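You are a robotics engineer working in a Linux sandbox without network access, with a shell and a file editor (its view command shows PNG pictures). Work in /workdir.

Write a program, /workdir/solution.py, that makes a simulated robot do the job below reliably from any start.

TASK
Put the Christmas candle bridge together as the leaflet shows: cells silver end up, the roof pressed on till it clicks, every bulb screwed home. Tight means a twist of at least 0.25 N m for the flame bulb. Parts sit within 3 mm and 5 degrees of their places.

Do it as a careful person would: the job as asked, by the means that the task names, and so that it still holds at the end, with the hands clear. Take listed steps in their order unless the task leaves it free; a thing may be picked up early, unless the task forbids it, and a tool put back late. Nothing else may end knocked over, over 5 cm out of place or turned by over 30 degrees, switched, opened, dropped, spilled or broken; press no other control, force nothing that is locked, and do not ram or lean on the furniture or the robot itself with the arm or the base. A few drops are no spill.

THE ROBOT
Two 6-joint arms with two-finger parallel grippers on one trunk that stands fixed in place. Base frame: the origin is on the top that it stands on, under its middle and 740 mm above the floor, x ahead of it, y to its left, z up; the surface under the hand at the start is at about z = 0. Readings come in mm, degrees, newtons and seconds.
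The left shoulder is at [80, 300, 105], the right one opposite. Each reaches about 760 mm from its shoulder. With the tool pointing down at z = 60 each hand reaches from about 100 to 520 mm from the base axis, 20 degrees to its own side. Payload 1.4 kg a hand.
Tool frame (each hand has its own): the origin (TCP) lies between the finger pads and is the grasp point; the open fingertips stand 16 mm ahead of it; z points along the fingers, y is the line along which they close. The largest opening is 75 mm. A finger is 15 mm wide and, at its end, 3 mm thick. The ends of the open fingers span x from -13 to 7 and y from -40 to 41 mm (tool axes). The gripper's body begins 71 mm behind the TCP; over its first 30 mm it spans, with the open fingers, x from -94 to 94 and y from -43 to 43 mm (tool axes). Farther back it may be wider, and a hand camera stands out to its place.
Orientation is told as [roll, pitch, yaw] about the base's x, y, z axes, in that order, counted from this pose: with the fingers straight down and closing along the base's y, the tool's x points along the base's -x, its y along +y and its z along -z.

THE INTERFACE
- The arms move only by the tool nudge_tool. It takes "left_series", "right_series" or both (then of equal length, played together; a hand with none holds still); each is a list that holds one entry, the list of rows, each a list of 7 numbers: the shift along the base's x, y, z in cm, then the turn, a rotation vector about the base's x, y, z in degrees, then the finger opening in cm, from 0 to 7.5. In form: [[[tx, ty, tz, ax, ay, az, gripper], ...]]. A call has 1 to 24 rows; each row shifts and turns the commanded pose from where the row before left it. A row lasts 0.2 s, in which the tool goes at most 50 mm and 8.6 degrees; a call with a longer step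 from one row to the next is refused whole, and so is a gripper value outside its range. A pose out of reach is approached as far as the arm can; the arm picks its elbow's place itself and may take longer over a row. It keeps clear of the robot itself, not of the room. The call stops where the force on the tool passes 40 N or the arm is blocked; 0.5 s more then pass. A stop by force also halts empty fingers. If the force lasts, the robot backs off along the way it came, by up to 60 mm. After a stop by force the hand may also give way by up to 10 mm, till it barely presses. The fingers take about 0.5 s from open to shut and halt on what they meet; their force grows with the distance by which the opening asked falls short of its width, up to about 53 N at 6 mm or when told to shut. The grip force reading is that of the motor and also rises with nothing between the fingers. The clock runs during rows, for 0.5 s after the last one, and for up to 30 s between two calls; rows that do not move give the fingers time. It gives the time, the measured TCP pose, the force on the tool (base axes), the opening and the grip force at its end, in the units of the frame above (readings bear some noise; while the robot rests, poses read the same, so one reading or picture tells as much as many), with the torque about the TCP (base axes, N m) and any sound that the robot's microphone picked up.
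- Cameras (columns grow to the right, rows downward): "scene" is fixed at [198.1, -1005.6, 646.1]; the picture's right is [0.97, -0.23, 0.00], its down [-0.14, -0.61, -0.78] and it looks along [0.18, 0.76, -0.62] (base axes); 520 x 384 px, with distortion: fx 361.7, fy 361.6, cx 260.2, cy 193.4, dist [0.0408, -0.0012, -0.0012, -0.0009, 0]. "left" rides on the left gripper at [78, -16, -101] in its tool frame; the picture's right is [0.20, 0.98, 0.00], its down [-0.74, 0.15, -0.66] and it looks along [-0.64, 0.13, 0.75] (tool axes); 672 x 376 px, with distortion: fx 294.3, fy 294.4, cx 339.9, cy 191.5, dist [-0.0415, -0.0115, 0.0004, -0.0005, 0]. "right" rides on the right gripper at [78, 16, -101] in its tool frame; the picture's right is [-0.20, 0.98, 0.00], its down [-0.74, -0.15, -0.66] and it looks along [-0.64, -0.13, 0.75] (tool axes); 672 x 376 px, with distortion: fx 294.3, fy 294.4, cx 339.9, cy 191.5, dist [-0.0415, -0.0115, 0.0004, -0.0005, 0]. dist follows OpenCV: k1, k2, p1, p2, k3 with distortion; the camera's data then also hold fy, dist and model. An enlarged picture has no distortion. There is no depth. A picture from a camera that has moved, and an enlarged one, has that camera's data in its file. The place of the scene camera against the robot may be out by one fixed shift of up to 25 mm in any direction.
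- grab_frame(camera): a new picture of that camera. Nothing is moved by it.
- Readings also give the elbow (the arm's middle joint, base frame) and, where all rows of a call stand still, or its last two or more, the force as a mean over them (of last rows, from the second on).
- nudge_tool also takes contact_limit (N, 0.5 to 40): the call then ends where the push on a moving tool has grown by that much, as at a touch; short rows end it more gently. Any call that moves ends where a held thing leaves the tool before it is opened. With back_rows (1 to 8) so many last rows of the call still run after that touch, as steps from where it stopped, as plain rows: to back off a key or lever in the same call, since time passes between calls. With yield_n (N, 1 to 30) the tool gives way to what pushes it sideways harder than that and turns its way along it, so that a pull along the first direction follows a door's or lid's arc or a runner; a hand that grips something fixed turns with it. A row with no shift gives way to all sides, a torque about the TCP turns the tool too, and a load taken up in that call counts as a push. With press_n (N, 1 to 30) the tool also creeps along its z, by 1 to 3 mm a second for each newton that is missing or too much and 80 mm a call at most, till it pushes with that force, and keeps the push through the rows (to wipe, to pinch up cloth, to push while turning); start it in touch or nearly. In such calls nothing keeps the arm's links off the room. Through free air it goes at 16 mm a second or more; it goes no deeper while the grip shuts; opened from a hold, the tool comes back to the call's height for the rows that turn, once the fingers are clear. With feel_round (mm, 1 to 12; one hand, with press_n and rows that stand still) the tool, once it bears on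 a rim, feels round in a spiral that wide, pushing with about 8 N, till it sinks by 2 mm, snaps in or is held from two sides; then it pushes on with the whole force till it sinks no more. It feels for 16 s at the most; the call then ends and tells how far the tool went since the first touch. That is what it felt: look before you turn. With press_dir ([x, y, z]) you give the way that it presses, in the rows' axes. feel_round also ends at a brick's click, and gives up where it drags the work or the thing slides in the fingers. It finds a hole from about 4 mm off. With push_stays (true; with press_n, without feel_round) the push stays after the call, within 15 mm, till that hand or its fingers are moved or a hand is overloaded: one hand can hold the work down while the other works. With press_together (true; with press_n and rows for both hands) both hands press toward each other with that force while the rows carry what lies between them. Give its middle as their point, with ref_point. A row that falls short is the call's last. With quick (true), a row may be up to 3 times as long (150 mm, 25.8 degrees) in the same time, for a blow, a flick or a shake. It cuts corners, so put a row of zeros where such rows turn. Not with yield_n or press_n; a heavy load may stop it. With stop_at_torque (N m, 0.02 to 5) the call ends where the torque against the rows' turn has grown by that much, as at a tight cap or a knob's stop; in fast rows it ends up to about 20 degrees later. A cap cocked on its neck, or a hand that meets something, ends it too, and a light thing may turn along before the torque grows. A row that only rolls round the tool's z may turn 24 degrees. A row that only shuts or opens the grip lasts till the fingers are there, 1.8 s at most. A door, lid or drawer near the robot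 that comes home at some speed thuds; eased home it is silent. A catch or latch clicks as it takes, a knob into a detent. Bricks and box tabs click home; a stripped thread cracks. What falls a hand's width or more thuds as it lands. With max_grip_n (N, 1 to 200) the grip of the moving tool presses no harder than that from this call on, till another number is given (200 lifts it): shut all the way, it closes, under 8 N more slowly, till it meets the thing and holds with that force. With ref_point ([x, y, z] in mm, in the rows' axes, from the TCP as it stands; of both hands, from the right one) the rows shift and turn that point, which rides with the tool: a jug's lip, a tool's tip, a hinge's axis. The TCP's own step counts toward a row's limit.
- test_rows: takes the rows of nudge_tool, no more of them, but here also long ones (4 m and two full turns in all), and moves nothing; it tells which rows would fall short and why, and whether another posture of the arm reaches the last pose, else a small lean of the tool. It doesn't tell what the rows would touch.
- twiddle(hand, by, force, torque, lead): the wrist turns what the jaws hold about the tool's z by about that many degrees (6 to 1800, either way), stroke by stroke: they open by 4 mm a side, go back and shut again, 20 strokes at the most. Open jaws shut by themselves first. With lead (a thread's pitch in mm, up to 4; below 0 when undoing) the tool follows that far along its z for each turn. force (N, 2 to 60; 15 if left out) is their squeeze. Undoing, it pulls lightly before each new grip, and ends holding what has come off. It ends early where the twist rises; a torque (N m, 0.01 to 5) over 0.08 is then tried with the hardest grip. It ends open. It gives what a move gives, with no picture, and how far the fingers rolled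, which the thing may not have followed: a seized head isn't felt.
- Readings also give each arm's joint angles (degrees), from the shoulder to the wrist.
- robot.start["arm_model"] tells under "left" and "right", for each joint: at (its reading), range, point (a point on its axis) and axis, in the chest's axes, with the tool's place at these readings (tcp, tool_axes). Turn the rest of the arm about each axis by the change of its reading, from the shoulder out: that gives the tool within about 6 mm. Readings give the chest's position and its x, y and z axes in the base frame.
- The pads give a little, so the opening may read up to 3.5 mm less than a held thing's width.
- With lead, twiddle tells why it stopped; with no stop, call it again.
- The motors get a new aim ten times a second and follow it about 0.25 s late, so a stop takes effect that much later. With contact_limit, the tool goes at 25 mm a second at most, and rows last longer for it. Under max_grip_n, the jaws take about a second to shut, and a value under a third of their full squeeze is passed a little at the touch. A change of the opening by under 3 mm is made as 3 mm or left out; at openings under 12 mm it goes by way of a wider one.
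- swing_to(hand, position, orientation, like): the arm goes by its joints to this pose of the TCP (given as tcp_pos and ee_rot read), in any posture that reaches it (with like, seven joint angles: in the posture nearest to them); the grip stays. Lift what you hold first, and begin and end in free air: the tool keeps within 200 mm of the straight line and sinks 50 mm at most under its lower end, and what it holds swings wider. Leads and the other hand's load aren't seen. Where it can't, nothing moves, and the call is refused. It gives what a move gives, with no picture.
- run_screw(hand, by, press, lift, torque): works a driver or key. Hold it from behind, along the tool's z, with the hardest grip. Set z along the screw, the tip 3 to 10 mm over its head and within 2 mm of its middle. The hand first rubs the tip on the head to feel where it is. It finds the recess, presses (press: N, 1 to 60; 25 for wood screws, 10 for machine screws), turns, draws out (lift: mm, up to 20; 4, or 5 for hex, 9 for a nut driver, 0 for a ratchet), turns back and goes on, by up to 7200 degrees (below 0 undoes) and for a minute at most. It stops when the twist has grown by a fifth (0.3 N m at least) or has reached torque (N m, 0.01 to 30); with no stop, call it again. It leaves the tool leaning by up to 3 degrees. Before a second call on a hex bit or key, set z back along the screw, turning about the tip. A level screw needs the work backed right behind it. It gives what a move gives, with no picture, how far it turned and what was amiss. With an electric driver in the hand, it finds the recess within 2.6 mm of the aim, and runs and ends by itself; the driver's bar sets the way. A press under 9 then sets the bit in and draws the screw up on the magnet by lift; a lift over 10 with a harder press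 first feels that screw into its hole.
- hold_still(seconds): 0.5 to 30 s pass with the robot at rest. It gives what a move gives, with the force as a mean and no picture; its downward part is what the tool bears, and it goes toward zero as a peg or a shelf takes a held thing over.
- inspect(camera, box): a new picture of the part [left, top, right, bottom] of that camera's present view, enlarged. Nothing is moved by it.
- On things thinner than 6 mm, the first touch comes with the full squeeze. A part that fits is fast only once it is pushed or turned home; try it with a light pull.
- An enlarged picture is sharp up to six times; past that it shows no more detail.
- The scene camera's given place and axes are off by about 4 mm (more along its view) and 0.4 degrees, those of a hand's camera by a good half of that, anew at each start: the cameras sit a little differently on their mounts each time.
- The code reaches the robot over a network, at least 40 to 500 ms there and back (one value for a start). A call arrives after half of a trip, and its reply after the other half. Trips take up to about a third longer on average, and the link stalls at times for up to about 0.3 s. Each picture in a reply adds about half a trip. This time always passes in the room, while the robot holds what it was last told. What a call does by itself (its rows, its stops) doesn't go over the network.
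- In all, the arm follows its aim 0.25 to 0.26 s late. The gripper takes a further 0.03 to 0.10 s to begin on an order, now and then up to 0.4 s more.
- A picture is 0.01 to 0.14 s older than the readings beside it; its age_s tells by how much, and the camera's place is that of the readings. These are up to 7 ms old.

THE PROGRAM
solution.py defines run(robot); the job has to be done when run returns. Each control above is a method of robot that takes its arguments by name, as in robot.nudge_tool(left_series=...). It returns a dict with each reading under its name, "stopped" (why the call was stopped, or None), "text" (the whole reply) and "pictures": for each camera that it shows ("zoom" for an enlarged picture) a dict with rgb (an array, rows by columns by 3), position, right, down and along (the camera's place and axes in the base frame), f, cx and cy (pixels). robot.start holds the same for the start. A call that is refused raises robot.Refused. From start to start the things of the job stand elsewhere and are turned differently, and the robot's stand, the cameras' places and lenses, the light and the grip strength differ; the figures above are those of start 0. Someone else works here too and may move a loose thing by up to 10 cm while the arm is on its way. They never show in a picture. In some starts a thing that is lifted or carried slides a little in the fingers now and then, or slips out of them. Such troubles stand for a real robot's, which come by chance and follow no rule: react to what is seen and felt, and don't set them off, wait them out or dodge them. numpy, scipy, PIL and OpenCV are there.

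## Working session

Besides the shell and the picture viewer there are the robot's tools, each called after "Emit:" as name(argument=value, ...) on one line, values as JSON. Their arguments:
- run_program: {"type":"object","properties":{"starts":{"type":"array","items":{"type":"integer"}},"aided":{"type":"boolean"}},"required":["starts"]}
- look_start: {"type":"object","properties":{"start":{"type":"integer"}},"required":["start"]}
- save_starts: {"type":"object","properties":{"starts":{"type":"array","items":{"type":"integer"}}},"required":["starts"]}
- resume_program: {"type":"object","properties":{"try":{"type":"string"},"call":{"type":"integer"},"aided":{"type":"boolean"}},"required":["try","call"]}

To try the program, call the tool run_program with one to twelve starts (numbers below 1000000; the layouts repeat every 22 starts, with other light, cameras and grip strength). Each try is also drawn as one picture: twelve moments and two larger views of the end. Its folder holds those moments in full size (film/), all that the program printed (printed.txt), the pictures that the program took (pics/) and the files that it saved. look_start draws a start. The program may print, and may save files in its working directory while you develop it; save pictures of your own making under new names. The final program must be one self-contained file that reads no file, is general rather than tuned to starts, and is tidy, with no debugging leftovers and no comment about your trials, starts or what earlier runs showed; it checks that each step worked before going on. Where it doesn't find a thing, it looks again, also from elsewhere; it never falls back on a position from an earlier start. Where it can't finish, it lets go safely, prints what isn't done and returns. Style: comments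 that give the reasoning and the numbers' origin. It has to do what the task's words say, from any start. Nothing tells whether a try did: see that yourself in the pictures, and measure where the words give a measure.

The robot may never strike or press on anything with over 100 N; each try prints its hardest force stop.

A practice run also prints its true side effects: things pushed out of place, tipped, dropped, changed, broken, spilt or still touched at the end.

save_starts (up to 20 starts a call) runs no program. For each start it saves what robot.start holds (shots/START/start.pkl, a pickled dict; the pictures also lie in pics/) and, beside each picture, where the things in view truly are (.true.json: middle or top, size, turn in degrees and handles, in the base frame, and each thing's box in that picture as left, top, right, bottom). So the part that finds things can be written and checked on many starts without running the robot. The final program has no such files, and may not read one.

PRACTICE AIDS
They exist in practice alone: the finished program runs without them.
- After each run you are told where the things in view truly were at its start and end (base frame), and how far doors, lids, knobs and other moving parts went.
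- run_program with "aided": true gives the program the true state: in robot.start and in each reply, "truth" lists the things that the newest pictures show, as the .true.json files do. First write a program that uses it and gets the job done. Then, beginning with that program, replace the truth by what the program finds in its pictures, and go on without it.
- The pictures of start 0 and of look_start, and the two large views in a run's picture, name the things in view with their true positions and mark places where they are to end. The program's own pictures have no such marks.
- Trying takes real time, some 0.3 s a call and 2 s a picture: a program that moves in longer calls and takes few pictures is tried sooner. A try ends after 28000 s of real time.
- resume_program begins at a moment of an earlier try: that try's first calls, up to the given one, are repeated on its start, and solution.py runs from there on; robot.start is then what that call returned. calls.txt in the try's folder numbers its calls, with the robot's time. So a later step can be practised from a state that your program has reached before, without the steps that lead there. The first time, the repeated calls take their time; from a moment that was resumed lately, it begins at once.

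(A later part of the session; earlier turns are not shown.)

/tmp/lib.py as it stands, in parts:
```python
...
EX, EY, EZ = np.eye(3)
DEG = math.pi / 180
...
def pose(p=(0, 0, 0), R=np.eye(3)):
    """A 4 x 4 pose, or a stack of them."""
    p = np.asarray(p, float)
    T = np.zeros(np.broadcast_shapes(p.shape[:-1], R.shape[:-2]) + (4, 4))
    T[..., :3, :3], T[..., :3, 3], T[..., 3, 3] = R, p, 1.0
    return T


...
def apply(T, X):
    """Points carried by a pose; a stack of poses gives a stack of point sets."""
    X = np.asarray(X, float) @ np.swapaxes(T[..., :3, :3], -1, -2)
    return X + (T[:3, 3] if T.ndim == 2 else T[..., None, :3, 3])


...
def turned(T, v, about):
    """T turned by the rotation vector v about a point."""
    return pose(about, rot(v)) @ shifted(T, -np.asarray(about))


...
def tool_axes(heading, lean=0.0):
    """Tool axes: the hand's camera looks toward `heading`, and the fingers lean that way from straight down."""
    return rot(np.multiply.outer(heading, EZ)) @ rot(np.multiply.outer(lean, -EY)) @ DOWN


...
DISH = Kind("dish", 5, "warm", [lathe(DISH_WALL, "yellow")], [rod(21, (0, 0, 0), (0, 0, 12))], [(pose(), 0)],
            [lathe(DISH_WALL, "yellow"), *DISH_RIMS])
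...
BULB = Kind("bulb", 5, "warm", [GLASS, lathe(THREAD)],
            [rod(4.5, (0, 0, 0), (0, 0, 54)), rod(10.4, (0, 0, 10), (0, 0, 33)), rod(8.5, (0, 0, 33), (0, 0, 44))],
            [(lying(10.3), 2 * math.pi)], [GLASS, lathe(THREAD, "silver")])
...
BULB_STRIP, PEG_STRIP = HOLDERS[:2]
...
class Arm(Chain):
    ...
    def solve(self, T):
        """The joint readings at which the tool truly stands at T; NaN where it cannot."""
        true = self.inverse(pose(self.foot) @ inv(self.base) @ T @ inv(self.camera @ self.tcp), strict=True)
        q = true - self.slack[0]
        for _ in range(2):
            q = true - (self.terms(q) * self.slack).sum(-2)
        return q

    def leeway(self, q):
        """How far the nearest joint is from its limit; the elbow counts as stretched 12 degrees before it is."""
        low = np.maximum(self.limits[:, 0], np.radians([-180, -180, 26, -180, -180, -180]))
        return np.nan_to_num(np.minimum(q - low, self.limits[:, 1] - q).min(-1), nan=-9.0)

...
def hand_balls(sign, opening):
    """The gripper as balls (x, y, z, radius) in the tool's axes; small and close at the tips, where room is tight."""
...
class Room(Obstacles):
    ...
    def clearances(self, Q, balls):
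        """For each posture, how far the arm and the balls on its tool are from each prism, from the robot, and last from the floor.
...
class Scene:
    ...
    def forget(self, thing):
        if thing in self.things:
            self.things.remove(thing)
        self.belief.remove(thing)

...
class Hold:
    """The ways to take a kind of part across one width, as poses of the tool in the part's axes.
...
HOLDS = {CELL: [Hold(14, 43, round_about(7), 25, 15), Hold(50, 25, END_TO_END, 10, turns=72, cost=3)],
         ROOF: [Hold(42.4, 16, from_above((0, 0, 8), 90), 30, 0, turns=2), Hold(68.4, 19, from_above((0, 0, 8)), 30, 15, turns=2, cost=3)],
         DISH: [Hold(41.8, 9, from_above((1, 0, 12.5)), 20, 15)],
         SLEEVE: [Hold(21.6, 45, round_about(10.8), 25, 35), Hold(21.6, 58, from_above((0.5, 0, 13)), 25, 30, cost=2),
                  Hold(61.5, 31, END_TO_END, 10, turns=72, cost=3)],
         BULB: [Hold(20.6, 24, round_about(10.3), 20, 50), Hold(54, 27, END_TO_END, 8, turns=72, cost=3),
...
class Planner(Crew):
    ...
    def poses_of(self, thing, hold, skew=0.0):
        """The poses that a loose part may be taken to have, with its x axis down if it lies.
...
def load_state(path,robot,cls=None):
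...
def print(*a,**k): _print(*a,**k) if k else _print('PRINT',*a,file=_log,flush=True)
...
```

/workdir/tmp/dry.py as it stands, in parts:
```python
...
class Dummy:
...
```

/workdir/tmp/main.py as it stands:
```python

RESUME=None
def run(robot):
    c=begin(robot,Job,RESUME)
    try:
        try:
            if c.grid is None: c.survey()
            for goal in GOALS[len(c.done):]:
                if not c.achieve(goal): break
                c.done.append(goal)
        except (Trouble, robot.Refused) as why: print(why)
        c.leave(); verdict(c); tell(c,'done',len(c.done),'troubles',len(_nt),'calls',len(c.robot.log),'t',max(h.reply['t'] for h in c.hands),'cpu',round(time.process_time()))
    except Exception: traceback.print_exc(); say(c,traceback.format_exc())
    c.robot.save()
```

```bash
cd /workdir && cat py && cat tmp/top2.py | head -30 && cat b.sh build.sh && cat > tmp/far1.py <<'E'
from top2 import *
c=load_state('states/s20.pkl',Dummy(0),Planner)
c.dead_ends=0
h=c.hands[1]
print(np.degrees(h.limits).round())
for t in list(c.things):
    if t.kind is DISH and t.T[0,3]>700: c.forget(t)
for t in c.things:
    if t.kind is BULB_STRIP: t.T=t.T@pose((0,-47.8,0))
bulbs=[t for t in c.things if t.kind is BULB and t.T[0,3]>690]
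for b in bulbs:
    print('bulb',apply(b.T,BULB.centre).round())
    room=c.room(h,[b])
    for height,width in ((24,20.6),(33,18),(38,15.5),(43,12)):
      for skew in (0,12,-12,22,-22,32,-32):
        T=c.poses_of(b,HOLDS[BULB][0])[0]; T=turned(T,EZ*skew*DEG,apply(T,EZ*height))
        rows=[(tool_axes(0.0,l*DEG),(x,y,z)) for l in np.arange(-70,71,2.5) for x in (0.5,3) for y in (-3,0,3) for z in (13,)]
        hold=Hold(width,height,rows,10,turns=72)
        tools=hold.tools(T).reshape(-1,4,4)
        ok=tools[:,2,2]<0
        Q=h.solve(tools[ok]); lw=h.leeway(Q)/DEG
        tl=tools[ok][lw>1]; Q=Q[lw>1]
        if not len(Q): print(height,skew,'no reach'); continue
        cl=room.clearances(Q,hand_balls(h.sign,width+12))
        good=cl.min(1)>0.5
        if good.any():
            k=np.flatnonzero(good)[np.abs(tl[good][:,2,1]).argmin()]
            print(height,skew,'n',good.sum(),'slant %.0f lean %.0f'%(np.degrees(np.arcsin(abs(tl[k,2,1]))),np.degrees(np.arccos(-tl[k,2,2]))),'clear',cl[k].min().round(1),np.degrees(Q[k]).round())
        else:
            k=cl.min(1).argmax()
            print(height,skew,'best clear',cl[k].min().round(1),'at',cl[k].argmin()-cl.shape[1],'slant %.0f lean %.0f'%(np.degrees(np.arcsin(abs(tl[k,2,1]))),np.degrees(np.arccos(-tl[k,2,2]))))
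E
./b.sh tmp/main.py; ./py tmp/far1.py
```

```text
#!/bin/bash
cd /workdir; OMP_NUM_THREADS=1 OPENBLAS_NUM_THREADS=1 PYTHONPATH=/workdir:/workdir/tmp:$PYTHONPATH exec python3 "$@"
from top import *
def top2(c,centre,half,px=300,label=''):
    im=top(c,centre,half,px,label); k=px/2/half
    f=lambda X:np.c_[px/2-(X[:,1]-centre[1])*k,px/2-(X[:,0]-centre[0])*k]
    for h in c.hands:
        F=h.base[:3,3]
        for (a,b),col in (((40,106),(0,160,0)),((52,128),(0,140,255))):
            cv2.polylines(im,[f(F[:2]+np.array([(a,b),(-a,b),(-a,-b),(a,-b)])).round().astype(np.int32)],True,col,1)
        for r in (50,72): cv2.circle(im,tuple(f(F[None])[0].round().astype(int).tolist()),int(r*k),(0,0,255),1)
    cv2.circle(im,tuple(f(np.array([[-12,0.]]))[0].round().astype(int).tolist()),int(58*k),(0,0,255),1)
    return im
if __name__=='__main__':
    ims=[]; L=eval(sys.argv[1])
    for s,X,h in L:
        c=load_state(f'states/s{s}.pkl',Dummy(0),Planner); ims.append(top2(c,X,h))
    sheet(ims,'tmp/a.png',4,1,labels=[str(l[0]) for l in L])
#!/bin/bash
cd /workdir; ./build.sh src/[a-z]_*.py tmp/rec.py tmp/dbg.py tmp/hooks.py "$@"
#!/bin/bash
# usage: build.sh file... -> solution.py
cat "$@" > /workdir/solution.py; python3 -m py_compile /workdir/solution.py
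[[-148.  173.]
 [ -88.  118.]
 [   2.  175.]
 [ -88.   88.]
 [   2.  178.]
 [-118.  118.]]
bulb [ 725. -392.   11.]
24 0 n 10 slant 10 lean 48 clear 1.1 [ -7.  68.  34.  30. 100.  18.]
24 12 best clear 0.3 at -1 slant 25 lean 50
24 -12 n 24 slant 10 lean 48 clear 0.9 [ -5.  71.  28.  36. 110.  28.]
24 22 best clear -5.4 at -28 slant 40 lean 60
24 -22 n 3 slant 15 lean 49 clear 1.0 [ -5.  71.  29.  36. 115.  39.]
24 32 best clear -5.2 at -28 slant 15 lean 47
24 -32 best clear -0.6 at -1 slant 30 lean 45
33 0 n 22 slant 10 lean 46 clear 1.5 [-7. 68. 33. 34. 99. 18.]
33 12 n 10 slant 10 lean 46 clear 0.7 [-9. 68. 33. 34. 89.  8.]
33 -12 n 55 slant 5 lean 50 clear 3.2 [ -3.  69.  32.  34. 116.  25.]
33 22 best clear -0.9 at -28 slant 30 lean 54
33 -22 n 19 slant 15 lean 47 clear 1.4 [ -5.  69.  31.  38. 113.  39.]
33 32 n 1 slant 5 lean 45 clear 0.6 [ -9.  70.  28.  37.  86. -16.]
33 -32 n 2 slant 25 lean 44 clear 1.0 [ -7.  70.  28.  41. 108.  52.]
38 0 n 8 slant 20 lean 44 clear 0.9 [-10.  68.  31.  37.  88.  23.]
38 12 n 26 slant 0 lean 45 clear 1.1 [-6. 69. 29. 37. 98.  3.]
38 -12 n 82 slant 0 lean 50 clear 1.9 [ -2.  70.  30.  37. 119.  23.]
38 22 n 9 slant 10 lean 46 clear 1.5 [-10.  69.  29.  37.  81.   0.]
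38 -22 n 44 slant 10 lean 48 clear 1.4 [ -3.  70.  30.  39. 118.  37.]
38 32 n 22 slant 0 lean 45 clear 1.4 [ -9.  69.  31.  37.  82. -13.]
38 -32 n 8 slant 25 lean 44 clear 1.5 [ -6.  67.  34.  38. 108.  52.]
43 0 n 11 slant 20 lean 44 clear 0.7 [-10.  66.  35.  35.  88.  23.]
43 12 n 31 slant 10 lean 43 clear 1.0 [-9. 67. 33. 37. 88.  8.]
43 -12 n 134 slant 0 lean 50 clear 2.0 [ -2.  70.  31.  37. 120.  24.]
43 22 n 21 slant 10 lean 43 clear 0.7 [-5. 70. 28. 40. 99. -9.]
43 -22 n 96 slant 10 lean 48 clear 0.7 [ -2.  70.  30.  39. 119.  38.]
43 32 n 61 slant 0 lean 45 clear 2.6 [ -9.  66.  37.  34.  82. -13.]
43 -32 n 35 slant 20 lean 44 clear 1.9 [ -5.  69.  29.  43. 113.  51.]
bulb [ 703. -590.   10.]
24 0 best clear -12.1 at -7 slant 60 lean 62
24 12 best clear -8.5 at -7 slant 50 lean 53
24 -12 best clear -7.9 at -1 slant 60 lean 64
24 22 best clear -2.8 at -1 slant 40 lean 52
24 -22 best clear -5.4 at -1 slant 60 lean 67
24 32 best clear -3.3 at -1 slant 45 lean 48
24 -32 best clear -6.8 at -1 slant 35 lean 58
33 0 best clear -11.9 at -7 slant 65 lean 67
33 12 best clear -6.9 at -8 slant 35 lean 56
33 -12 best clear -4.1 at -1 slant 60 lean 64
33 22 best clear -1.9 at -1 slant 40 lean 52
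33 -22 best clear -3.8 at -1 slant 55 lean 63
33 32 best clear -2.3 at -1 slant 45 lean 48
33 -32 best clear -3.1 at -1 slant 35 lean 56
38 0 best clear -10.7 at -8 slant 35 lean 49
38 12 best clear -4.3 at -7 slant 45 lean 49
38 -12 best clear -4.4 at -7 slant 60 lean 64
38 22 best clear -1.0 at -1 slant 40 lean 51
38 -22 best clear -2.7 at -1 slant 55 lean 63
38 32 best clear -1.4 at -1 slant 45 lean 48
38 -32 best clear -1.6 at -1 slant 35 lean 56
43 0 best clear -6.7 at -7 slant 35 lean 48
43 12 best clear -0.2 at -7 slant 45 lean 48
43 -12 best clear -1.4 at -1 slant 60 lean 63
43 22 n 1 slant 35 lean 53 clear 0.6 [-30.  73.  28.  34.  62. -75.]
43 -22 best clear -1.3 at -1 slant 55 lean 62
43 32 best clear 0.2 at -1 slant 40 lean 47
43 -32 best clear -0.0 at -1 slant 40 lean 57
```

```bash
cd /workdir && sed -i 's/    if t.kind is DISH and t.T\[0,3\]>700: c.forget(t)/    if t.kind in PARTS and not (t.kind is BULB and t.T[0,3]>690): c.forget(t)/; s/^for b in bulbs:/for b in bulbs[1:]:/; s/((24,20.6),(33,18),(38,15.5),(43,12))/((33,18),(38,15.5),(43,12),(46,9))/' tmp/far1.py && ./py tmp/far1.py; cat src/h_crew.py
```

```text
[[-148.  173.]
 [ -88.  118.]
 [   2.  175.]
 [ -88.   88.]
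 [   2.  178.]
 [-118.  118.]]
bulb [ 703. -590.   10.]
33 0 best clear -0.3 at -1 slant 30 lean 52
33 12 best clear -1.1 at -1 slant 35 lean 51
33 -12 best clear -0.3 at -1 slant 30 lean 52
33 22 best clear -1.8 at -1 slant 40 lean 48
33 -22 best clear -0.4 at -1 slant 30 lean 54
33 32 best clear -2.3 at -1 slant 45 lean 48
33 -32 best clear -3.1 at -1 slant 35 lean 56
38 0 best clear 0.3 at -1 slant 30 lean 52
38 12 best clear -0.4 at -1 slant 35 lean 49
38 -12 n 1 slant 25 lean 52 clear 1.1 [-25.  71.  32.  26.  83. -43.]
38 22 best clear -0.9 at -1 slant 40 lean 47
38 -22 n 1 slant 25 lean 52 clear 1.1 [-23.  72.  30.  26.  92. -35.]
38 32 best clear -1.4 at -1 slant 45 lean 48
38 -32 best clear -1.3 at -1 slant 30 lean 54
43 0 n 8 slant 25 lean 52 clear 0.6 [-28.  70.  32.  28.  72. -52.]
43 12 n 4 slant 35 lean 49 clear 0.6 [-26.  70.  33.  30.  76. -66.]
43 -12 n 9 slant 20 lean 50 clear 0.6 [-26.  72.  27.  31.  80. -40.]
43 22 n 2 slant 35 lean 53 clear 0.6 [-30.  73.  28.  34.  62. -75.]
43 -22 n 6 slant 20 lean 50 clear 0.6 [-24.  72.  28.  30.  89. -32.]
43 32 best clear 0.2 at -1 slant 40 lean 47
43 -32 best clear 0.4 at -1 slant 30 lean 54
46 0 n 24 slant 25 lean 52 clear 0.7 [-28.  70.  33.  28.  71. -53.]
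46 12 n 26 slant 30 lean 52 clear 2.0 [-29.  72.  29.  32.  66. -65.]
46 -12 n 24 slant 20 lean 50 clear 1.1 [-26.  71.  31.  29.  79. -40.]
46 22 n 23 slant 35 lean 51 clear 1.5 [-29.  72.  28.  35.  65. -75.]
46 -22 n 18 slant 20 lean 50 clear 1.4 [-25.  71.  30.  29.  88. -33.]
46 32 n 22 slant 40 lean 46 clear 1.2 [-26.  71.  30.  35.  75. -83.]
46 -32 n 4 slant 25 lean 52 clear 0.7 [-22.  71.  31.  26. 101. -28.]


# ---------------------------------------------------------------- moving about and looking round

def clarity(rays):
    """How well a thing shows at the end of each ray, up to 1: near, and at a slant, since from above a cell is just a dot."""
    distance = np.linalg.norm(rays, axis=-1)
    slant = np.linalg.norm(rays[..., :2], axis=-1) / distance
    return (distance < 680) * np.minimum((380 / distance) ** 2, 1) * np.clip(slant / 0.55, 0.4, 1)


class Crew(Scene):
    """Both arms at the table: one works while the other keeps out of the way."""
    CRUISE = 75.0  # between two jobs a hand stays above this height: a sleeve on a peg reaches to 74 mm

    def __init__(self, robot):
        super().__init__(robot)
        self.rng, self.album, self.parked = np.random.default_rng(0), [], set()
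        self.grid = self.wants = None
        self.perches = {hand: self.lookouts(hand) for hand in self.hands}

    def room(self, hand, without=(), floor=0.0, now=False):
        """The obstacles for one arm, with the other arm where it is parked, or where it is `now`."""
        fixed = [rod(58, (-12, 0, 0), (-12, 0, 115)), rod(30, (22, 0, 60), (-175, 0, 600))]  # the mast between the arms
        for arm in self.hands:
            foot = (arm.base[:3, 3] + arm.foot) * (0.5, 0.5, 0)
            fixed += [rod(50, foot, foot + 140 * EZ), slab(foot - (37, 101, 0), foot + (37, 101, 22))]
            if arm is not hand and (now or arm.parking is not None):
                fixed += arm.prisms(arm.q if now else arm.parking)
        behind = [slab((TABLE[1, 0], -1500, 0), (900, 1500, 1500))]
        if self.leaflet is None:
            behind.append(slab((120, -690, 0), (900, 250, 300)))  # wherever behind the bridge it may stand
        fixed += [(self.site @ T, half, r) for T, half, r in behind]
        for thing in self.things + [self.leaflet] * bool(self.leaflet):
            if thing not in without and not thing.holder:
                fixed += [(self.where(thing) @ T, half, r) for T, half, r in thing.kind.prisms]
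        return Room(hand, fixed, floor)

    def go(self, hand, q, floor=CRUISE, still=3, speed=45.0):
        """Bring an arm to the posture q by a free way."""
        if hand.leeway(q) < 0:
            raise Trouble("out of reach")
        balls = hand.balls(None if hand.load else max(hand.opening, hand.reading("finger_gap")))
        way = find_route(self.room(hand, floor=floor, now=True), hand.q, q, balls, self.rng)
        if way is None and floor > 0:
            way = find_route(self.room(hand, now=True), hand.q, q, balls, self.rng)
        if way is None:
            raise Trouble("no free way")
        self.parked.discard(hand)
        stop = hand.follow(np.array(way[1:]), speed, still)
        if stop:
            raise Trouble(f"the {hand.hand} arm was stopped on its way: {stop}")

    def find_parking(self, hand):
        """A raised posture that is turned outward as far as there is room, with the elbow over the arm's own foot."""
        Q = np.radians([(turn, back, 80 - back, 80, 90, 0) for back in (0, -15, -30) for turn in (-75, -95, -55, -115, -35, -135)])
        hand.parking = Q[np.argmax(np.minimum(self.room(hand).clearance(Q, hand.balls(75)), 22))]

    def park(self, hand):
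        if hand not in self.parked:
            self.go(hand, hand.parking, still=0)
            self.parked.add(hand)

    def use(self, hand):
        for other in self.hands:
            if other is not hand:
                self.park(other)

    def look(self, hand):
        """Take a picture and learn from it. Returns the things seen."""
        data = self.robot.grab_frame(camera=hand.hand)["pictures"][hand.hand]
        pic = self.picture(hand, data)
        seen = self.study(hand, pic)
        if self.leaflet is None:
            self.album.append((hand, [h.q for h in self.hands], hand.reading("finger_gap"), data))
        else:
            self.tick_off(pic)
        return seen

    def look_from(self, hand, q, floor):
        """Look from the posture q; where the arm does not get there, what it sees instead will do."""
        self.use(hand)
        with contextlib.suppress(Trouble):
            self.go(hand, q, floor)
        self.look(hand)

    def look_at(self, hand, X):
        q = self.best_view(hand, X[None], np.ones(1), 130)[0]
        if q is not None:
            self.look_from(hand, q, 110)

    def enlarged(self, hand, X, size):
        """A picture of what lies within `size` mm of the points X."""
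        whole = hand.lens()
        uv = whole.project(np.atleast_2d(X))
        half = np.ptp(uv, axis=0) / 2 + size * whole.scale(np.atleast_2d(X)[0])
        half = np.clip(max(half[0] / whole.w, half[1] / whole.h), 0.09, 0.41) * np.array([whole.w, whole.h])
        middle = np.clip((uv.min(0) + uv.max(0)) / 2, half + 1, (whole.w, whole.h) - half - 1)
        box = [int(a) for a in (*(middle - half), *(middle + half))]
        return self.picture(hand, self.robot.inspect(camera=hand.hand, box=box)["pictures"]["zoom"])

    def measure_fingers(self, hand):
        """Find the fingertips in the first pictures: the camera sits some 2 mm differently on its mount each time."""
        views = []
        for *_, data in [entry for entry in self.album if entry[0] is hand]:
            pic = Picture(data, self.gains[hand.hand])
            pic.T = pose()
            pic.covered[int(pic.c[1] + 0.34 * pic.f):] = 1  # farther back the fingers' shape is only roughly modelled
            views.append((pic, []))
        fit = fit_edges(views, fingers(hand.reading("finger_gap")), hand.tcp, spread(2, 0.15), (12, 8, 5, 3, 2))
        if fit.share > 0.5:
            hand.tcp = fit.T

    def table_points(self):
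        """Points spread over the part of the table that an arm can reach."""
        grid = np.stack(np.meshgrid(*(np.arange(lo + 15, hi, 30.0) for lo, hi in TABLE.T), [10.0]), -1).reshape(-1, 3)
        X = apply(self.site, grid)
        keep = np.min([np.linalg.norm(X - hand.foot, axis=1) for hand in self.hands], 0) < 760
        if self.leaflet:
            keep &= LEAFLET.pieces[0].distance(apply(inv(self.leaflet.T), X)) > 0
        return X[keep]

    def lookouts(self, hand):
        """Postures, but for the first joint, in which the camera looks down from 270 to 480 mm; few of all postures do."""
        Q = np.radians(self.rng.uniform((0, -45, 45, 35, 40, -112), (0, 40, 130, 84, 140, 112), (25000, 6)))
        eye = hand.forward(Q) @ hand.camera
        return Q[(eye[:, 2, 2] < -0.72) & (eye[:, 2, 3] > 270) & (eye[:, 2, 3] < 480)]

    def best_view(self, hand, X, wants, floor, with_bridge=False):
        """The posture that shows most of the wanted points X at little travel: it, its worth, and how well each point shows."""
        Q = self.rng.choice(self.perches[hand], 900)
        Q[:, 0] = np.radians(self.rng.uniform(-115, 85, len(Q)))
        eye, lens = hand.eye(Q), hand.lens()
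        keep = (eye @ hand.tcp)[:, 2, 3] > floor + 35

        def showing(eyes, points):
            C = apply(inv(eyes), points)
            return lens.shows(lens.pixels(C), 25) * clarity(points - eyes[:, None, :3, 3])

        if with_bridge:
            keep &= (showing(eye, apply(self.bridge.T, STEPS)) > 0).sum(1) >= 4
        Q, shown = Q[keep][:300], showing(eye[keep][:300], X)
        worth = shown @ wants / (1 + length(Q - hand.q) / 1500) * (length(Q - hand.q) > 60)
        room, order = self.room(hand, floor=floor), np.argsort(-worth)
        for some in (order[i:i + 30] for i in range(0, len(order), 30)):
            for k in some[room.clearance(Q[some], hand.balls()) > 25]:
                return Q[k], worth[k], shown[k]
        return None, 0.0, None

    def tick_off(self, pic):
        """Lower the wish to look again at the points of the table that this picture shows bare or explained."""
        uv = pic.project(self.grid)
        ok = pic.shows(uv, 10)
        u, v = np.round(uv[ok]).astype(int).T
        odd = pic.grown(pic.grown(~(pic.shades["table"] | self.explained(pic)), -1), 10)
        self.wants[ok] *= 1 - clarity(self.grid[ok] - pic.T[:3, 3]) * np.where(odd[v, u], 0.15, 0.9)

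    def all_found(self):
        return all(len(self.loose(kind)) + sum(t.kind is kind for t in self.placed()) >= kind.count for kind in PARTS + HOLDERS)

    def search(self, near=None, least=0, most=40):
        """Look over the table from ever new places, first round the point `near`, until no part is missing."""
        if near is not None:
            self.wants = 0.02 + (np.linalg.norm((self.grid - near)[:, :2], axis=1) < 130)
        for k in range(most):
            if k >= least and self.all_found():
                break
            # A thing that was seen only once or twice counts for as much as a hand's breadth of unseen table.
            unsure = [apply(t.T, t.kind.centre) for t in self.things if t.sightings < 3]
            X, wants = np.vstack([self.grid, *unsure]), np.r_[self.wants, np.full(len(unsure), 12 * self.wants.max())]
            views = {hand: self.best_view(hand, X, wants, 130) for hand in self.hands}
            hand = max(views, key=lambda h: views[h][1] * (0.5 if h in self.parked else 1))
            q, _, shown = views[hand]
            if q is not None:
                self.look_from(hand, q, 110)
                self.wants *= 1 - 0.3 * shown[:len(self.grid)]

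    def rise(self):
        """Lift both hands blindly. They start at the top of what they reach with the fingers down, so they also lean outward."""
        for hand in self.hands:
            T, outward = hand.aim, rot(EZ * hand.sign * hand.q[0])
            hand.send([turned(shifted(T, 12 * k * EZ), outward @ EY * -3.2 * k * DEG, T[:3, 3] + 12 * k * EZ) for k in range(1, 11)], 0)

    def spot_bridge(self):
        """Look from high up until the bridge is found. These postures are drawn back and turned inward, so nothing is near."""
        for hand in self.hands[::-1]:
            home = hand.q
            for turn in (22, 45, 0):
                hand.follow(np.radians([[max(turn, hand.q[0] / DEG * (turn == 0)), -15, 92, 84, 62, 90]]), still=3)
                data = self.robot.grab_frame(camera=hand.hand)["pictures"][hand.hand]
                self.gains[hand.hand] = balance(data)
                pic = self.picture(hand, data)
                T, score = find_bridge(pic)
                if score > 0.33:
                    self.bridge = self.add(BRIDGE, T)
                    if self.track(hand, pic, self.bridge, T):
                        self.site = self.bridge.T
                        return
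                    self.forget(self.bridge)
            hand.follow(home[None], still=0)
        raise Trouble("the bridge is nowhere to be seen")

    def survey(self):
        """Calibrate both arms on the bridge, then find everything else."""
        self.rise()
        self.spot_bridge()
        for hand in self.hands:
            self.find_parking(hand)
        X = self.table_points()
        # The leaflet stands behind the bridge; its front edge has to be seen before anything goes lower.
        wants = 1.0 + 3 * (np.abs(apply(inv(self.site), X)[:, 0] - 100) < 70)
        for hand in self.hands[::-1]:
            self.use(hand)
            for k in range(7):
                q, _, shown = self.best_view(hand, X, wants, 215, with_bridge=k < 5)
                if q is not None:
                    self.look_from(hand, q, 190)
                    wants *= 1 - 0.6 * shown
                if k == 1:
                    self.measure_fingers(hand)
                    hand.set_opening(0, rows=1)  # shut fingers hide less
            self.site = self.bridge.T
        self.review()
        self.search()

    def review(self):
        """Go through the first pictures again, now that it is known where they were taken from."""
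        now = {hand: hand.q for hand in self.hands}

        def pictures():
            for hand, postures, opening, data in self.album:
                for arm, q in zip(self.hands, postures):
                    self.belief.arrive(arm, q)
                yield hand, self.picture(hand, data, opening)

        self.find_leaflet(pic for _, pic in pictures())
        self.grid = self.table_points()
        self.wants = np.ones(len(self.grid))
        for hand, pic in pictures():
            self.study(hand, pic)
            self.tick_off(pic)
        for hand, q in now.items():
            self.belief.arrive(hand, q)
```

```bash
cd /workdir && cat src/g_scene.py; grep -h " take " runs/0[23]*/dev.txt | head -5
```

```text
# ---------------------------------------------------------------- keeping track of what is where

class Scene:
    """The things on the table, kept up to date from the hands' pictures."""
    CELL_SIZE = 6.0  # of the floor map

    def __init__(self, robot):
        self.robot, self.belief = robot, Belief()
        self.hands = [Hand(robot, name, self.belief) for name in HANDS]
        self.gains = {name: balance(data) for name, data in robot.start["pictures"].items()}
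        self.things, self.bridge, self.leaflet, self.site = [], None, None, None

    def loose(self, kind):
        """The things of this kind that wait on the table and were seen often enough to be sure of, best seen first."""
        return sorted((t for t in self.things if t.kind is kind and t.sightings >= 3 and t.place is None and not t.holder),
                      key=lambda t: -t.sightings)

    def placed(self):
        return [t for t in self.things if t.place is not None]

    def where(self, thing):
        if thing.holder:
            return thing.holder.tool() @ thing.grip
        return thing.T if thing.place is None else self.bridge.T @ thing.place

    def forget(self, thing):
        if thing in self.things:
            self.things.remove(thing)
        self.belief.remove(thing)

    def picture(self, hand, data, opening=None):
        pic = Picture(data, self.gains[hand.hand])
        hand.note_picture(pic)
        return hand.lens(pic, opening)

    def others(self, pic, thing):
        """What may hide part of the thing."""
        eye, found = pic.T[:3, 3], []
        ray = apply(self.where(thing), thing.kind.centre) - eye
        there = [(t.kind, self.where(t)) for t in self.things + [self.leaflet] * bool(self.leaflet) if t is not thing]
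        for kind, T in there + [(LINK, pose(X)) for hand in self.hands for X in arm_balls(*hand.links(hand.q)[1:])[0]]:
            to = apply(T, kind.centre) - eye
            if norm(to - ray * np.clip(to @ ray / (ray @ ray), 0, 1)) < kind.radius + thing.kind.radius:
                found.append((kind.pieces, T))
        return found

    def fit(self, pic, thing, S, begin=None, pieces=None, widest=16):
        """Fit the thing's edges, searching as far as the covariance S lets its corners stray."""
        T, kind = self.where(thing), thing.kind
        scale = pic.scale(T[:3, 3])
        stray = math.sqrt(np.trace(S[:3, :3]) / 2 + np.trace(S[3:, 3:]) * kind.radius ** 2 / 3) * min(scale, 5.0)
        reach = min(max(2 + 2 * stray, 3) if begin is None else max(0.13 * kind.radius * min(scale, 5.0), 4), widest)
        reaches = np.geomspace(reach, 2, 2 + int(reach / 4.5)).round().astype(int)
        pieces = pieces or (kind.close if pic.enlarged else kind.pieces)
        return fit_edges([(pic, self.others(pic, thing))], pieces, T, S, reaches, begin)

    def colours(self, pic, thing, T, shade=None):
        """Of the pixels where its body should show at T: the shares in its own colour and in the table's, and their number."""
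        mask = cv2.erode(pic.paint(pic.blank(), thing.kind.body, T), np.ones((3, 3), np.uint8))
        v, u = np.nonzero(mask & (pic.covered == 0))
        step = 1 + len(u) // 150
        v, u = v[::step], u[::step]
        rays, depth = pic.rays(np.c_[u, v]), np.full((2, len(u)), np.inf)
        for pieces, S in [(thing.kind.pieces, T), *self.others(pic, thing)]:
            for s in pieces:
                if isinstance(s, Solid):
                    row = int(S is not T or s not in thing.kind.body)
                    depth[row] = np.minimum(depth[row], s.entry(apply(inv(S), pic.T[:3, 3]), rays @ S[:3, :3]))
        v, u = v[depth[0] < depth[1]], u[depth[0] < depth[1]]
        if len(u) == 0:
            return 0.0, 0.0, 0
        return pic.shades[shade or thing.kind.shade][v, u].mean(), pic.shades["table"][v, u].mean(), len(u) * step

    def track(self, hand, pic, thing, begin=None):
        """Look for a thing where it should be. True if it is there, False if it is not, None if the picture cannot tell."""
        H, S = self.belief.seen_from(hand, thing)
        fit = self.fit(pic, thing, S, begin)
        own, table, count = self.colours(pic, thing, fit.T)
        step = gap(thing.T, fit.T)
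        if fit.hits >= 10 and fit.share > 0.55 and own > 0.35 and step @ np.linalg.solve(S, step) < 40:
            self.belief.absorb(H, S, step, fit.info)
            pic.T = hand.eye()
            thing.sightings, thing.misses = thing.sightings + 1, 0
            self.snap(thing)
            if thing.kind is PEG_STRIP and has_holes(pic, thing.T):
                thing.kind = BULB_STRIP
            return True
        own, table, count = self.colours(pic, thing, thing.T)
        return False if count > 40 and (table > 0.5 or own < 0.2) else None

    def level(self, X):
        """The height of what a part at X lies on: the table, or the bridge's plate if it has fallen there."""
        x, y, _ = apply(inv(self.bridge.T), X)
        return PLATE_TOP * (RED_PARTS[0].distance(np.array([x, y, PLATE_TOP / 2])) < 0)

    def snap(self, thing):
        """Once a thing's height and tilt are plain, and they are those of a rest, it is taken to rest exactly so."""
        doubt = self.belief.doubt(thing)
        if not 0.3 ** 2 < doubt[2, 2] < 1.6 ** 2 or thing.sightings < 3:
            return
        for rest, _ in thing.kind.rests:
            up = thing.T[:3, :3] @ rest[2, :3]
            centre = apply(thing.T, thing.kind.centre)
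            T = turned(thing.T, rotvec(turn_between(up, EZ)), centre)
            drop = T[2, 3] - rest[2, 3] - self.level(centre)
            if angle(up, EZ) < 5 * DEG and abs(drop) < 2.6:
                self.belief.pin(None, thing, shifted(T, -drop * EZ), spread((300, 300, 0.25), (0.3, 0.3, 60)))

    def add(self, kind, T):
        thing = Thing(kind, T)
        self.belief.add(thing, first_doubt(kind, T))
        self.things.append(thing)
        return thing

    def on_the_table(self, pic, X):
        """Whether a thing could stand at X and be seen there."""
        eye, p, M = pic.T[:3, 3], apply(inv(self.site), X), inv(self.leaflet.T)
        return ((TABLE[0] < p[:2]).all() and (p[:2] < TABLE[1]).all() and norm(X - eye) < 750 and norm(X[:2]) > 60
                and not any((np.abs(X - hand.base[:3, 3])[:2] < (42, 108)).all() for hand in self.hands)
                and not LEAFLET.pieces[0].hides(apply(M, eye), apply(M, X[None]))[0])

    def explained(self, pic, missed=(), colours=None):
        """The pixels on known things, or on their pieces of these colours."""
        mask = pic.blank()
        for thing in self.things:
            if thing not in missed:
                pic.paint(mask, [s for s in thing.kind.pieces if not colours or s.colour in colours], self.where(thing))
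        return pic.grown(mask, 2) > 0

    def discover(self, hand, pic, missed):
        """Find things in the holders' seats, and in the patches of colour that no known thing explains."""
        for thing in [t for t in self.things if t.kind.seats and t not in missed]:
            for kind, at in thing.kind.seats:
                T = thing.T @ pose(at)
                if (not any(norm(self.where(t)[:3, 3] - T[:3, 3]) < 15 for t in self.things if t.kind is kind and t not in missed)
                        and self.colours(pic, Thing(kind, T), T)[0] > 0.3):
                    self.admit(hand, pic, [(kind, T)], missed)
        paper = pic.paint(pic.blank(), LEAFLET.pieces, self.leaflet.T) > 0
        for shade, kinds, alike in (("wood", HOLDERS, ("wood", "yellow")), ("green", [CELL], ("green",)),
                                    ("dark", [ROOF], ("slate", "dark", "white", "silver", "green", "yellow", "wood", None)),
                                    ("white", [SLEEVE], ("white", "silver", "slate", None)),
                                    ("gold", [DISH, BULB], ("yellow",)), ("warm", [DISH, BULB], ("wood", "yellow"))):
            patches = pic.shades[shade] & ~self.explained(pic, missed, alike) & (pic.covered == 0)
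            votes = np.where(patches, 1, np.where(self.explained(pic, missed) | (pic.covered > 0), -0.2, -1)).astype(np.float32)
            _, _, stats, centres = cv2.connectedComponentsWithStats(patches.astype(np.uint8) if shade == "green" else pic.grown(pic.grown(patches & ~paper, -1), 1))
            for (_, _, w, h, area), uv in zip(stats[1:], centres[1:]):
                X = pic.on_level(uv, 15)
                fitting = [k for k in kinds if 0.2 < area / pic.scale(X) ** 2 / k.face < (6 if k in PARTS else 2.2)]
                if fitting and self.on_the_table(pic, X):
                    matches = [(score, k, T) for k in fitting
                               for T, score in match_outline(pic, k, votes, uv, max(w, h) / 2, self.level(X))]
                    self.admit(hand, pic, [m[1:] for m in sorted(matches, key=lambda m: -m[0])[:3] if m[0] > 0.45], missed)

    def admit(self, hand, pic, matches, missed):
        """Take the match whose edges bear it out best for a new thing; it replaces one that was not found there."""
        things, best, best_score = self.things, None, 0
        self.things = [t for t in things if t not in missed]
        for kind, T in matches:
            if pic.shows(pic.project(apply(T, kind.inside))).mean() > 0.85:
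                trial = Thing(kind, T)
                fit = self.fit(pic, trial, first_doubt(kind, T), T)
                own, _, count = self.colours(pic, trial, fit.T)
                pure = own > (0.45 if kind is CELL else 0.62)  # a cell is so slim that its surroundings bleed into it
                score = fit.hits - 0.6 * fit.total
                if fit.hits >= 12 and fit.share > 0.68 and score > best_score and pure and count > 8 and abs(fit.T[2, 3] - T[2, 3]) < 22:
                    best, best_score = (kind, T, fit.T), score
        self.things = things
        if best:
            kind, T, fitted = best
            for old in [t for t in missed if t in things and t.kind.shade == kind.shade]:
                if norm(apply(old.T, old.kind.centre) - apply(fitted, kind.centre)) < 0.8 * max(kind.radius, old.kind.radius):
                    self.forget(old)
            thing = self.add(kind, T)
            if not self.track(hand, pic, thing, fitted):
                self.forget(thing)

    def track_bridge(self, hand, pic):
        if pic.shows(pic.project(apply(self.bridge.T, STEPS))).sum() < 2 and pic.shades["red"].mean() < 0.04:
            return None
        seen = self.track(hand, pic, self.bridge)
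        if not seen and not pic.enlarged:
            T, score = find_bridge(pic)
            if score > 0.5:
                seen = self.track(hand, pic, self.bridge, T)
            if score > 0.5 and not seen:  # it may have been pushed
                sure = self.belief.P.copy()
                self.belief.loosen(self.bridge, first_doubt(BRIDGE, T))
                seen = self.track(hand, pic, self.bridge, T)
                if not seen:
                    self.belief.P = sure
        return seen

    def study(self, hand, pic):
        """Take in a picture. Returns the things that it shows."""
        seen = [self.bridge] if self.track_bridge(hand, pic) else []
        if self.leaflet is None:
            return seen
        missed = []
        for thing in sorted(self.things, key=lambda t: -t.sightings):
            centre = apply(thing.T, thing.kind.centre)
            if thing is self.bridge or thing.holder or thing.place is not None or norm(centre - pic.T[:3, 3]) > 750:
                continue
            if not pic.shows(pic.project(apply(thing.T, thing.kind.inside))).any():
                continue
            found = self.track(hand, pic, thing)
            (seen if found else missed).append(thing)
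            thing.misses += found is False
        if not pic.enlarged:
            before = set(self.things)
            self.discover(hand, pic, missed)
            seen += [t for t in self.things if t not in before]
        for thing in missed:
            if thing.misses > (thing.sightings > 2):
                self.forget(thing)
        # Where two entries have run together, the smaller or less seen one was the other thing, or a part of it.
        for thing in seen:
            X = apply(thing.T, thing.kind.inside)
            for other in self.things:
                seated = thing.T[2, 2] > 0.9 and any(kind is thing.kind for kind, _ in other.kind.seats)
                size = round(other.kind.radius / thing.kind.radius - 1)
                if other is not thing and not seated and (size, other.sightings) >= (0, thing.sightings * (size == 0)):
                    Y = apply(inv(self.where(other)), X)
                    if norm(Y[0]) < 2 * other.kind.radius + 60 and (other.kind.pieces[0].distance(Y) < 0).mean() > 0.33:
                        self.forget(thing)
                        break
        return [t for t in seen if t in self.things]

    def find_leaflet(self, pics):
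        """Lay the pictures on the table's plane; the leaflet's front edge is where the table gives way to paper."""
        xs, ys = (np.arange(lo, hi, self.CELL_SIZE) for lo, hi in TABLE.T)
        X = apply(self.site, np.stack(np.meshgrid(xs, ys, [0.0], indexing="ij"), -1)[:, :, 0])
        table, paper = np.zeros((2, len(xs), len(ys)))
        for pic in pics:
            uv = pic.project(X)
            ok = pic.shows(uv) & (np.linalg.norm(X - pic.T[:3, 3], axis=-1) < 750)
            u, v = np.round(uv[ok]).astype(int).T
            table[ok] += pic.shades["table"][v, u]
            paper[ok] += pic.shades["white"][v, u]
        votes = np.clip(paper, 0, 1) - np.clip(table, 0, 2)
        best, best_score = None, -9e9
        x, y = np.meshgrid(np.arange(-12, 13) * self.CELL_SIZE, np.arange(-44, 45) * self.CELL_SIZE, indexing="ij")
        for yaw in np.arange(-14, 15, 2) * DEG:
            ahead, aside = x * math.cos(yaw) + y * math.sin(yaw), np.abs(y * math.cos(yaw) - x * math.sin(yaw))
            stencil = 1.5 * ((0 < ahead) & (ahead < 30) & (aside < 212)) - 0.5 * ((np.abs(ahead) < 30) & (aside < 250))
            _, score, _, (j, i) = cv2.minMaxLoc(cv2.filter2D(votes, -1, stencil, borderType=cv2.BORDER_CONSTANT))
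            if score > best_score:
                best, best_score = self.site @ on_table(xs[i], ys[j], yaw), score
        self.leaflet = Thing(LEAFLET, best)


def first_doubt(kind, T):
    """How far a match may be off. Parts may stand on something or lean against it; round ones need no roll."""
    if kind not in PARTS:
        return spread((60, 60, 0.05), (0.02, 0.02, 10))
    tilt = 3 if T[2, 2] > 0.9 else 14
    return spread((40, 40, 7 if kind is SLEEVE else 4), 0) + spread(0, (tilt, tilt, 10 if kind is ROOF else 0.01), T[:3, :3])


def has_holes(pic, T):
    """The two strips have nearly one outline, but the bulbs' one has holes, a third as bright as the wood between them."""
    holes, wood = (pic.project(apply(T, [(0, y, 17.8) for y in row])) for row in (ROW, (ROW[1:] + ROW[:-1]) / 2))
    holes, wood = (pic.rgb[(*np.round(uv[pic.shows(uv)]).astype(int).T[::-1], 0)] for uv in (holes, wood))
    return len(holes) > 2 and len(wood) > 1 and np.median(holes) < 0.47 * np.median(wood)


def find_bridge(pic):
    """The bridge's pose from one picture alone, and its score."""
    red = pic.shades["red"]
    # Bare table speaks against the bridge; anything else may be an arm in front of it.
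    votes = np.where(red, 1, np.where(pic.shades["table"], -1, -0.3)).astype(np.float32) * (pic.covered == 0)
    _, _, stats, centres = cv2.connectedComponentsWithStats(pic.grown(red, 1))
    found = [(None, 0.0)]
    for k in 1 + np.argsort(-stats[1:, cv2.CC_STAT_AREA])[:2]:
        X = pic.on_level(centres[k], 30)
        if norm(X[:2]) < 900 and stats[k, cv2.CC_STAT_AREA] > 0.12 * BRIDGE.face * pic.scale(X) ** 2:
            found += match_outline(pic, BRIDGE, votes, centres[k], 60 * pic.scale(X))
    return max(found, key=lambda f: f[1])
[48] take cell right [199.0, -478.0, -0.0] tilt 0 lean 5 w 14
[99] take cell right [472.0, -329.0, -0.0] tilt 0 lean 5 w 14
[152] take roof right [467.0, -588.0, 0.0] tilt 0 lean 15 w 42.4
[206] take dish right [181.0, -182.0, -0.0] tilt 0 lean 10 w 41.3
[244] take dish right [285.0, 113.0, -0.0] tilt 0 lean 20 w 41.3
```

```bash
cd /workdir && cat tmp/hooks.py tmp/main.py tmp/mainr.py; cat tmp/dbg.py
```

```text
# ---- development only: logging by wrapping; everything goes to dev.txt, important lines to the print
_log=open('dev.txt','w')
def say(c,*a): print(f'[{len(c.robot.log)+c.robot.first}]',*a,file=_log,flush=True)
_print=print
def tell(c,*a): say(c,*a); _print(*a)
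def print(*a,**k): _print(*a,**k) if k else _print('PRINT',*a,file=_log,flush=True)
def checkpoint(c):
    n=len(c.robot.log)+c.robot.first; dump_state(c,f'state{n}.pkl'); say(c,'checkpoint',n,'t',max(h.reply['t'] for h in c.hands),'cpu',round(time.process_time()))
def wrap_(cls,name,after=None,before=None):
    f=getattr(cls,name)
    def g(self,*a,**k):
        if before: before(self,*a,**k)
        r=f(self,*a,**k)
        if after: after(self,r,*a,**k)
        return r
    setattr(cls,name,g)
_C=[]
def extras(r): return {k:v for k,v in r.items() if not k.startswith(('left_','right_','chest','text','pictures','truth','stopped','arm_model','stops so far')) and k!='t' and 'joints allow' not in k}
def status(h): return f"F{f2(h.reading('ft_force'),1)} M{f2(h.reading('ft_torque'))} gap {h.reading('finger_gap')} gf {h.reading('finger_force')} {h.reply['stopped'] or ''} {extras(h.reply) or ''}"
def off_(c,hand,goal):
    M=c.offset(hand,goal); return f"{f2(M[:3,3]-goal.depth*EZ,1)} tilt {f2(np.degrees(M[:2,2]),1)}"
def lean_of(G): return round(math.degrees(math.atan2(-G[2,0],-G[2,2])))
def g6(a,b): return f2(gap(a,b)*[1,1,1,57.3,57.3,57.3],1)
def _enl(c,pic,*a,**k): c.pic=pic
wrap_(Crew,'enlarged',_enl)
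def _fit(c,fit,pic,thing,*a,**k): c.__dict__.setdefault('fits',{})[thing.kind.name]=f'{fit.hits}/{fit.total}'
wrap_(Scene,'fit',_fit)
def _sight(c,r,hand,goal,**k):
    say(c,'  sight',off_(c,hand,goal),c.fits[hand.load.kind.name],c.fits['bridge'],'' if c.watched else 'NOT FOUND'); snapshot(c,c.pic,[hand.load,c.bridge],'sight')
wrap_(Fitter,'sight',_sight)
def _w0(c,hand,pic): c.g1=hand.load.grip
def _w(c,r,hand,pic):
    c.watched=r
    if not r: say(c,'  watch failed',c.fits[hand.load.kind.name]); snapshot(c,c.pic,[hand.load],'watchfail')
    d=gap(c.g1,hand.load.grip)
    if norm(d[:3])>2.5 or norm(d[3:])>4*DEG: say(c,'  SLID',g6(c.g1,hand.load.grip))
wrap_(Handler,'watch',_w,_w0)
def _goal(c,hand,goal): c.goal=goal; say(c,'thread',goal.name,'lean',lean_of(inv(hand.load.grip)))
wrap_(Fitter,'thread',None,_goal)
def _press(h,r,force,*k):
    c=_C[0]; say(c,'  press',force,k or '',round(r,1),off_(c,h,c.goal) if h.load and getattr(c,'goal',None) else '',status(h))
wrap_(Hand,'press',_press)
def _take0(c,hand,t,hold,P,G): c.goal=None; say(c,'take',t.kind.name,hand.hand,f2(t.T[:3,3],0),'tilt',round(angle(t.T[:3,2],EZ)/DEG),'lean',lean_of(inv(P)@G),'w',hold.width); c.g0=inv(G)@P
def _take(c,r,hand,t,*a): say(c,'  taken',g6(c.g0,t.grip),c.fits[t.kind.name],status(hand)); snapshot(c,c.pic,[t],'held')
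wrap_(Handler,'take',_take,_take0)
wrap_(Handler,'lay',None,lambda c,h,T:(setattr(c,'goal',None),say(c,'lay',f2(T[:3,3],0))))
wrap_(Planner,'choose',lambda c,r,things,goal,**k:say(c,'choose',goal.name,len(things),'cost',round(r[0][0],1),'stations' if r[1] else ''))
wrap_(Planner,'strokes',lambda c,r,*a:say(c,'strokes',r[0].hand,'lean',5*r[1],'stroke',round(r[3]/DEG)))
wrap_(Hand,'twist',lambda h,r,X,turn:say(_C[0],'  twist',round(turn/DEG),status(h)))
def _peer(c,r,hand,t):
    if not r: say(c,'  peer failed',c.fits.get(t.kind.name)); snapshot(c,c.pic,[t],'peerfail')
wrap_(Handler,'peer',_peer)
def _ex(c,M,hand,goal,hs):
    say(c,'  examine',goal.name,c.fits.get(goal.kind.name),c.fits['bridge'],'NONE' if M is None else f'{f2(M[:3,3],1)} {f2(np.degrees(M[:2,2]),1)}','bridge',f2(gap(c.site,c.bridge.T)[[0,1,5]]*[1,1,57.3],1)); snapshot(c,c.pic,[c.parts[goal],c.bridge],'done')
wrap_(Fitter,'examine',_ex)
def _stop(h,aims):
    if h.reply['stopped'] or extras(h.reply): say(_C[0],'  !!',h.hand,status(h)[:400])
wrap_(Hand,'note',None,_stop)
def _fol(h,r,Q,speed=45,still=2,**k):
    d=gap(h.forward(Q[-1]),h.forward(h.q))
    if still and (norm(d[:3])>4.5 or norm(d[3:])>2*DEG): say(_C[0],'  astray',f2(d*[1,1,1,57,57,57],1),status(h))
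wrap_(Hand,'follow',_fol)
def _tj(h,r,dq):
    c=_C[0]
    if h.load and getattr(c,'goal',None) and not dq[2]: say(c,'  swing',off_(c,h,c.goal),status(h))
wrap_(Hand,'turn_joints',_tj)
def census(c): return ' '.join(f'{k.name}:{len(c.loose(k))}' for k in PARTS+HOLDERS)
wrap_(Crew,'search',lambda c,r,*a,**k:say(c,'searched',census(c)),lambda c,*a,**k:say(c,'search',a,k))
def _att(c,goal): say(c,'==',goal.name); checkpoint(c); c.robot.save()
wrap_(Job,'attempt',None,_att)
_ti=Trouble.__init__
def _tr(s,*a):
    _ti(s,*a)
    if _C: say(_C[0],'TROUBLE',*a,[f.name for f in traceback.extract_stack()[-6:-1] if f.name!='g'])
Trouble.__init__=_tr
_begin=begin
def begin(*a):
    c=_begin(*a); _C[:]=[c]; return c
_dump=dump_state
def dump_state(c,path): c.__dict__.pop('pic',None); _dump(c,path)
def verdict(c):
    R=c.robot; R.truth={}; r=R.grab_frame(camera='scene'); p=Picture(r['pictures']['scene'])
    if not R.truth: return
    for s in STEPS:
        u,v=p.project(apply(c.bridge.T,s+(-20,0,20))); R.inspect(camera='scene',box=[int(u-22),int(v-30),int(u+22),int(v+30)])
    want={'green cell':[43,43],'cottage roof':[67],'drip dish':[46,46,70,70,94],'candle sleeve':[74,74,98,98,122],'flame bulb':[124,124,148,148,172]}; out=[]
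    for n,zs in want.items():
        L=[t for (m,x),t in R.truth.items() if m==n and (np.abs(apply(inv(c.bridge.T),x)[:2]-(-34,0))<(70,190)).all()]; U=[]
        for t in L:
            if not any(norm(np.subtract(t['centre'],u['centre']))<8 for u in U): U.append(t)
        U.sort(key=lambda t:t['centre'][2])
        if len(U)!=len(zs) or any(abs(t['centre'][2]-z)>1.5 or (t['tilt']>3 and (n!='candle sleeve' or t['tilt']<177)) for t,z in zip(U,zs)): out.append(f"{n} {[(round(t['centre'][2]),t['tilt']) for t in U]}")
    tell(c,'VERDICT',out or 'all in place')
_nt=[]
def _tr(s,*a):
    _ti(s,*a); _nt.append(a)
    if _C: say(_C[0],'TROUBLE',*a,[f.name for f in traceback.extract_stack()[-6:-1] if f.name!='g'])
Trouble.__init__=_tr

RESUME=None
def run(robot):
    c=begin(robot,Job,RESUME)
    try:
        try:
            if c.grid is None: c.survey()
            for goal in GOALS[len(c.done):]:
                if not c.achieve(goal): break
                c.done.append(goal)
        except (Trouble, robot.Refused) as why: print(why)
        c.leave(); verdict(c); tell(c,'done',len(c.done),'troubles',len(_nt),'calls',len(c.robot.log),'t',max(h.reply['t'] for h in c.hands),'cpu',round(time.process_time()))
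    except Exception: traceback.print_exc(); say(c,traceback.format_exc())
    c.robot.save()

RESUME=('036_start57',1244)
def run(robot):
    c=begin(robot,Job,RESUME)
    try:
        try:
            if c.grid is None: c.survey()
            for goal in GOALS[len(c.done):]:
                if not c.achieve(goal): break
                c.done.append(goal)
        except (Trouble, robot.Refused) as why: print(why)
        c.leave(); verdict(c); tell(c,'done',len(c.done),'troubles',len(_nt),'calls',len(c.robot.log),'t',max(h.reply['t'] for h in c.hands),'cpu',round(time.process_time()))
    except Exception: traceback.print_exc(); say(c,traceback.format_exc())
    c.robot.save()

# ---- development only
def _draw(c,pic,things,k=1.0):
    im=cv2.resize(cv2.cvtColor(pic.rgb.clip(0,255).astype(np.uint8),cv2.COLOR_RGB2BGR),None,fx=k,fy=k)
    for t in things:
        X,uv,n,o=edge_points(pic,t.kind.pieces,c.where(t),c.others(pic,t),8)
        for p in uv: cv2.circle(im,tuple(np.round(((p+.5)*k-.5)*8).astype(int).tolist()),10,(0,255,0) if t is not c.bridge else (255,255,0),-1,cv2.LINE_AA,shift=3)
    return im
def snapshot(c,pic,things,name):
    cv2.imwrite(f'd{len(c.robot.log)+c.robot.first:04d}_{name}.jpg',_draw(c,pic,things))
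def f2(v,n=2): return np.round(np.asarray(v,float),n).tolist()
def say(c,*a): print(f'[{len(c.robot.log)+c.robot.first}]',*a)
def status(h): return f"F{f2(h.reading('ft_force'),1)} M{f2(h.reading('ft_torque'))} gap {h.reading('finger_gap')} gf {h.reading('finger_force')} stop {h.reply['stopped']} "+' '.join(f'{k}={v}' for k,v in h.reply.items() if 'sound' in k or 'heard' in k)
def checkpoint(c):
    n=len(c.robot.log)+c.robot.first; dump_state(c,f'state{n}.pkl'); print('checkpoint',n)
def begin(robot,cls,resume=None):
    R=Recorder(robot); R.first=0
    if resume is None or robot.start['t']==0: c=cls(R)
    else:
        R.first=resume[1]; c=load_state(f'/workdir/runs/{resume[0]}/state{resume[1]}.pkl',R,cls)
    R.state=lambda:{h.hand:h.q for h in c.hands}
    return c
```

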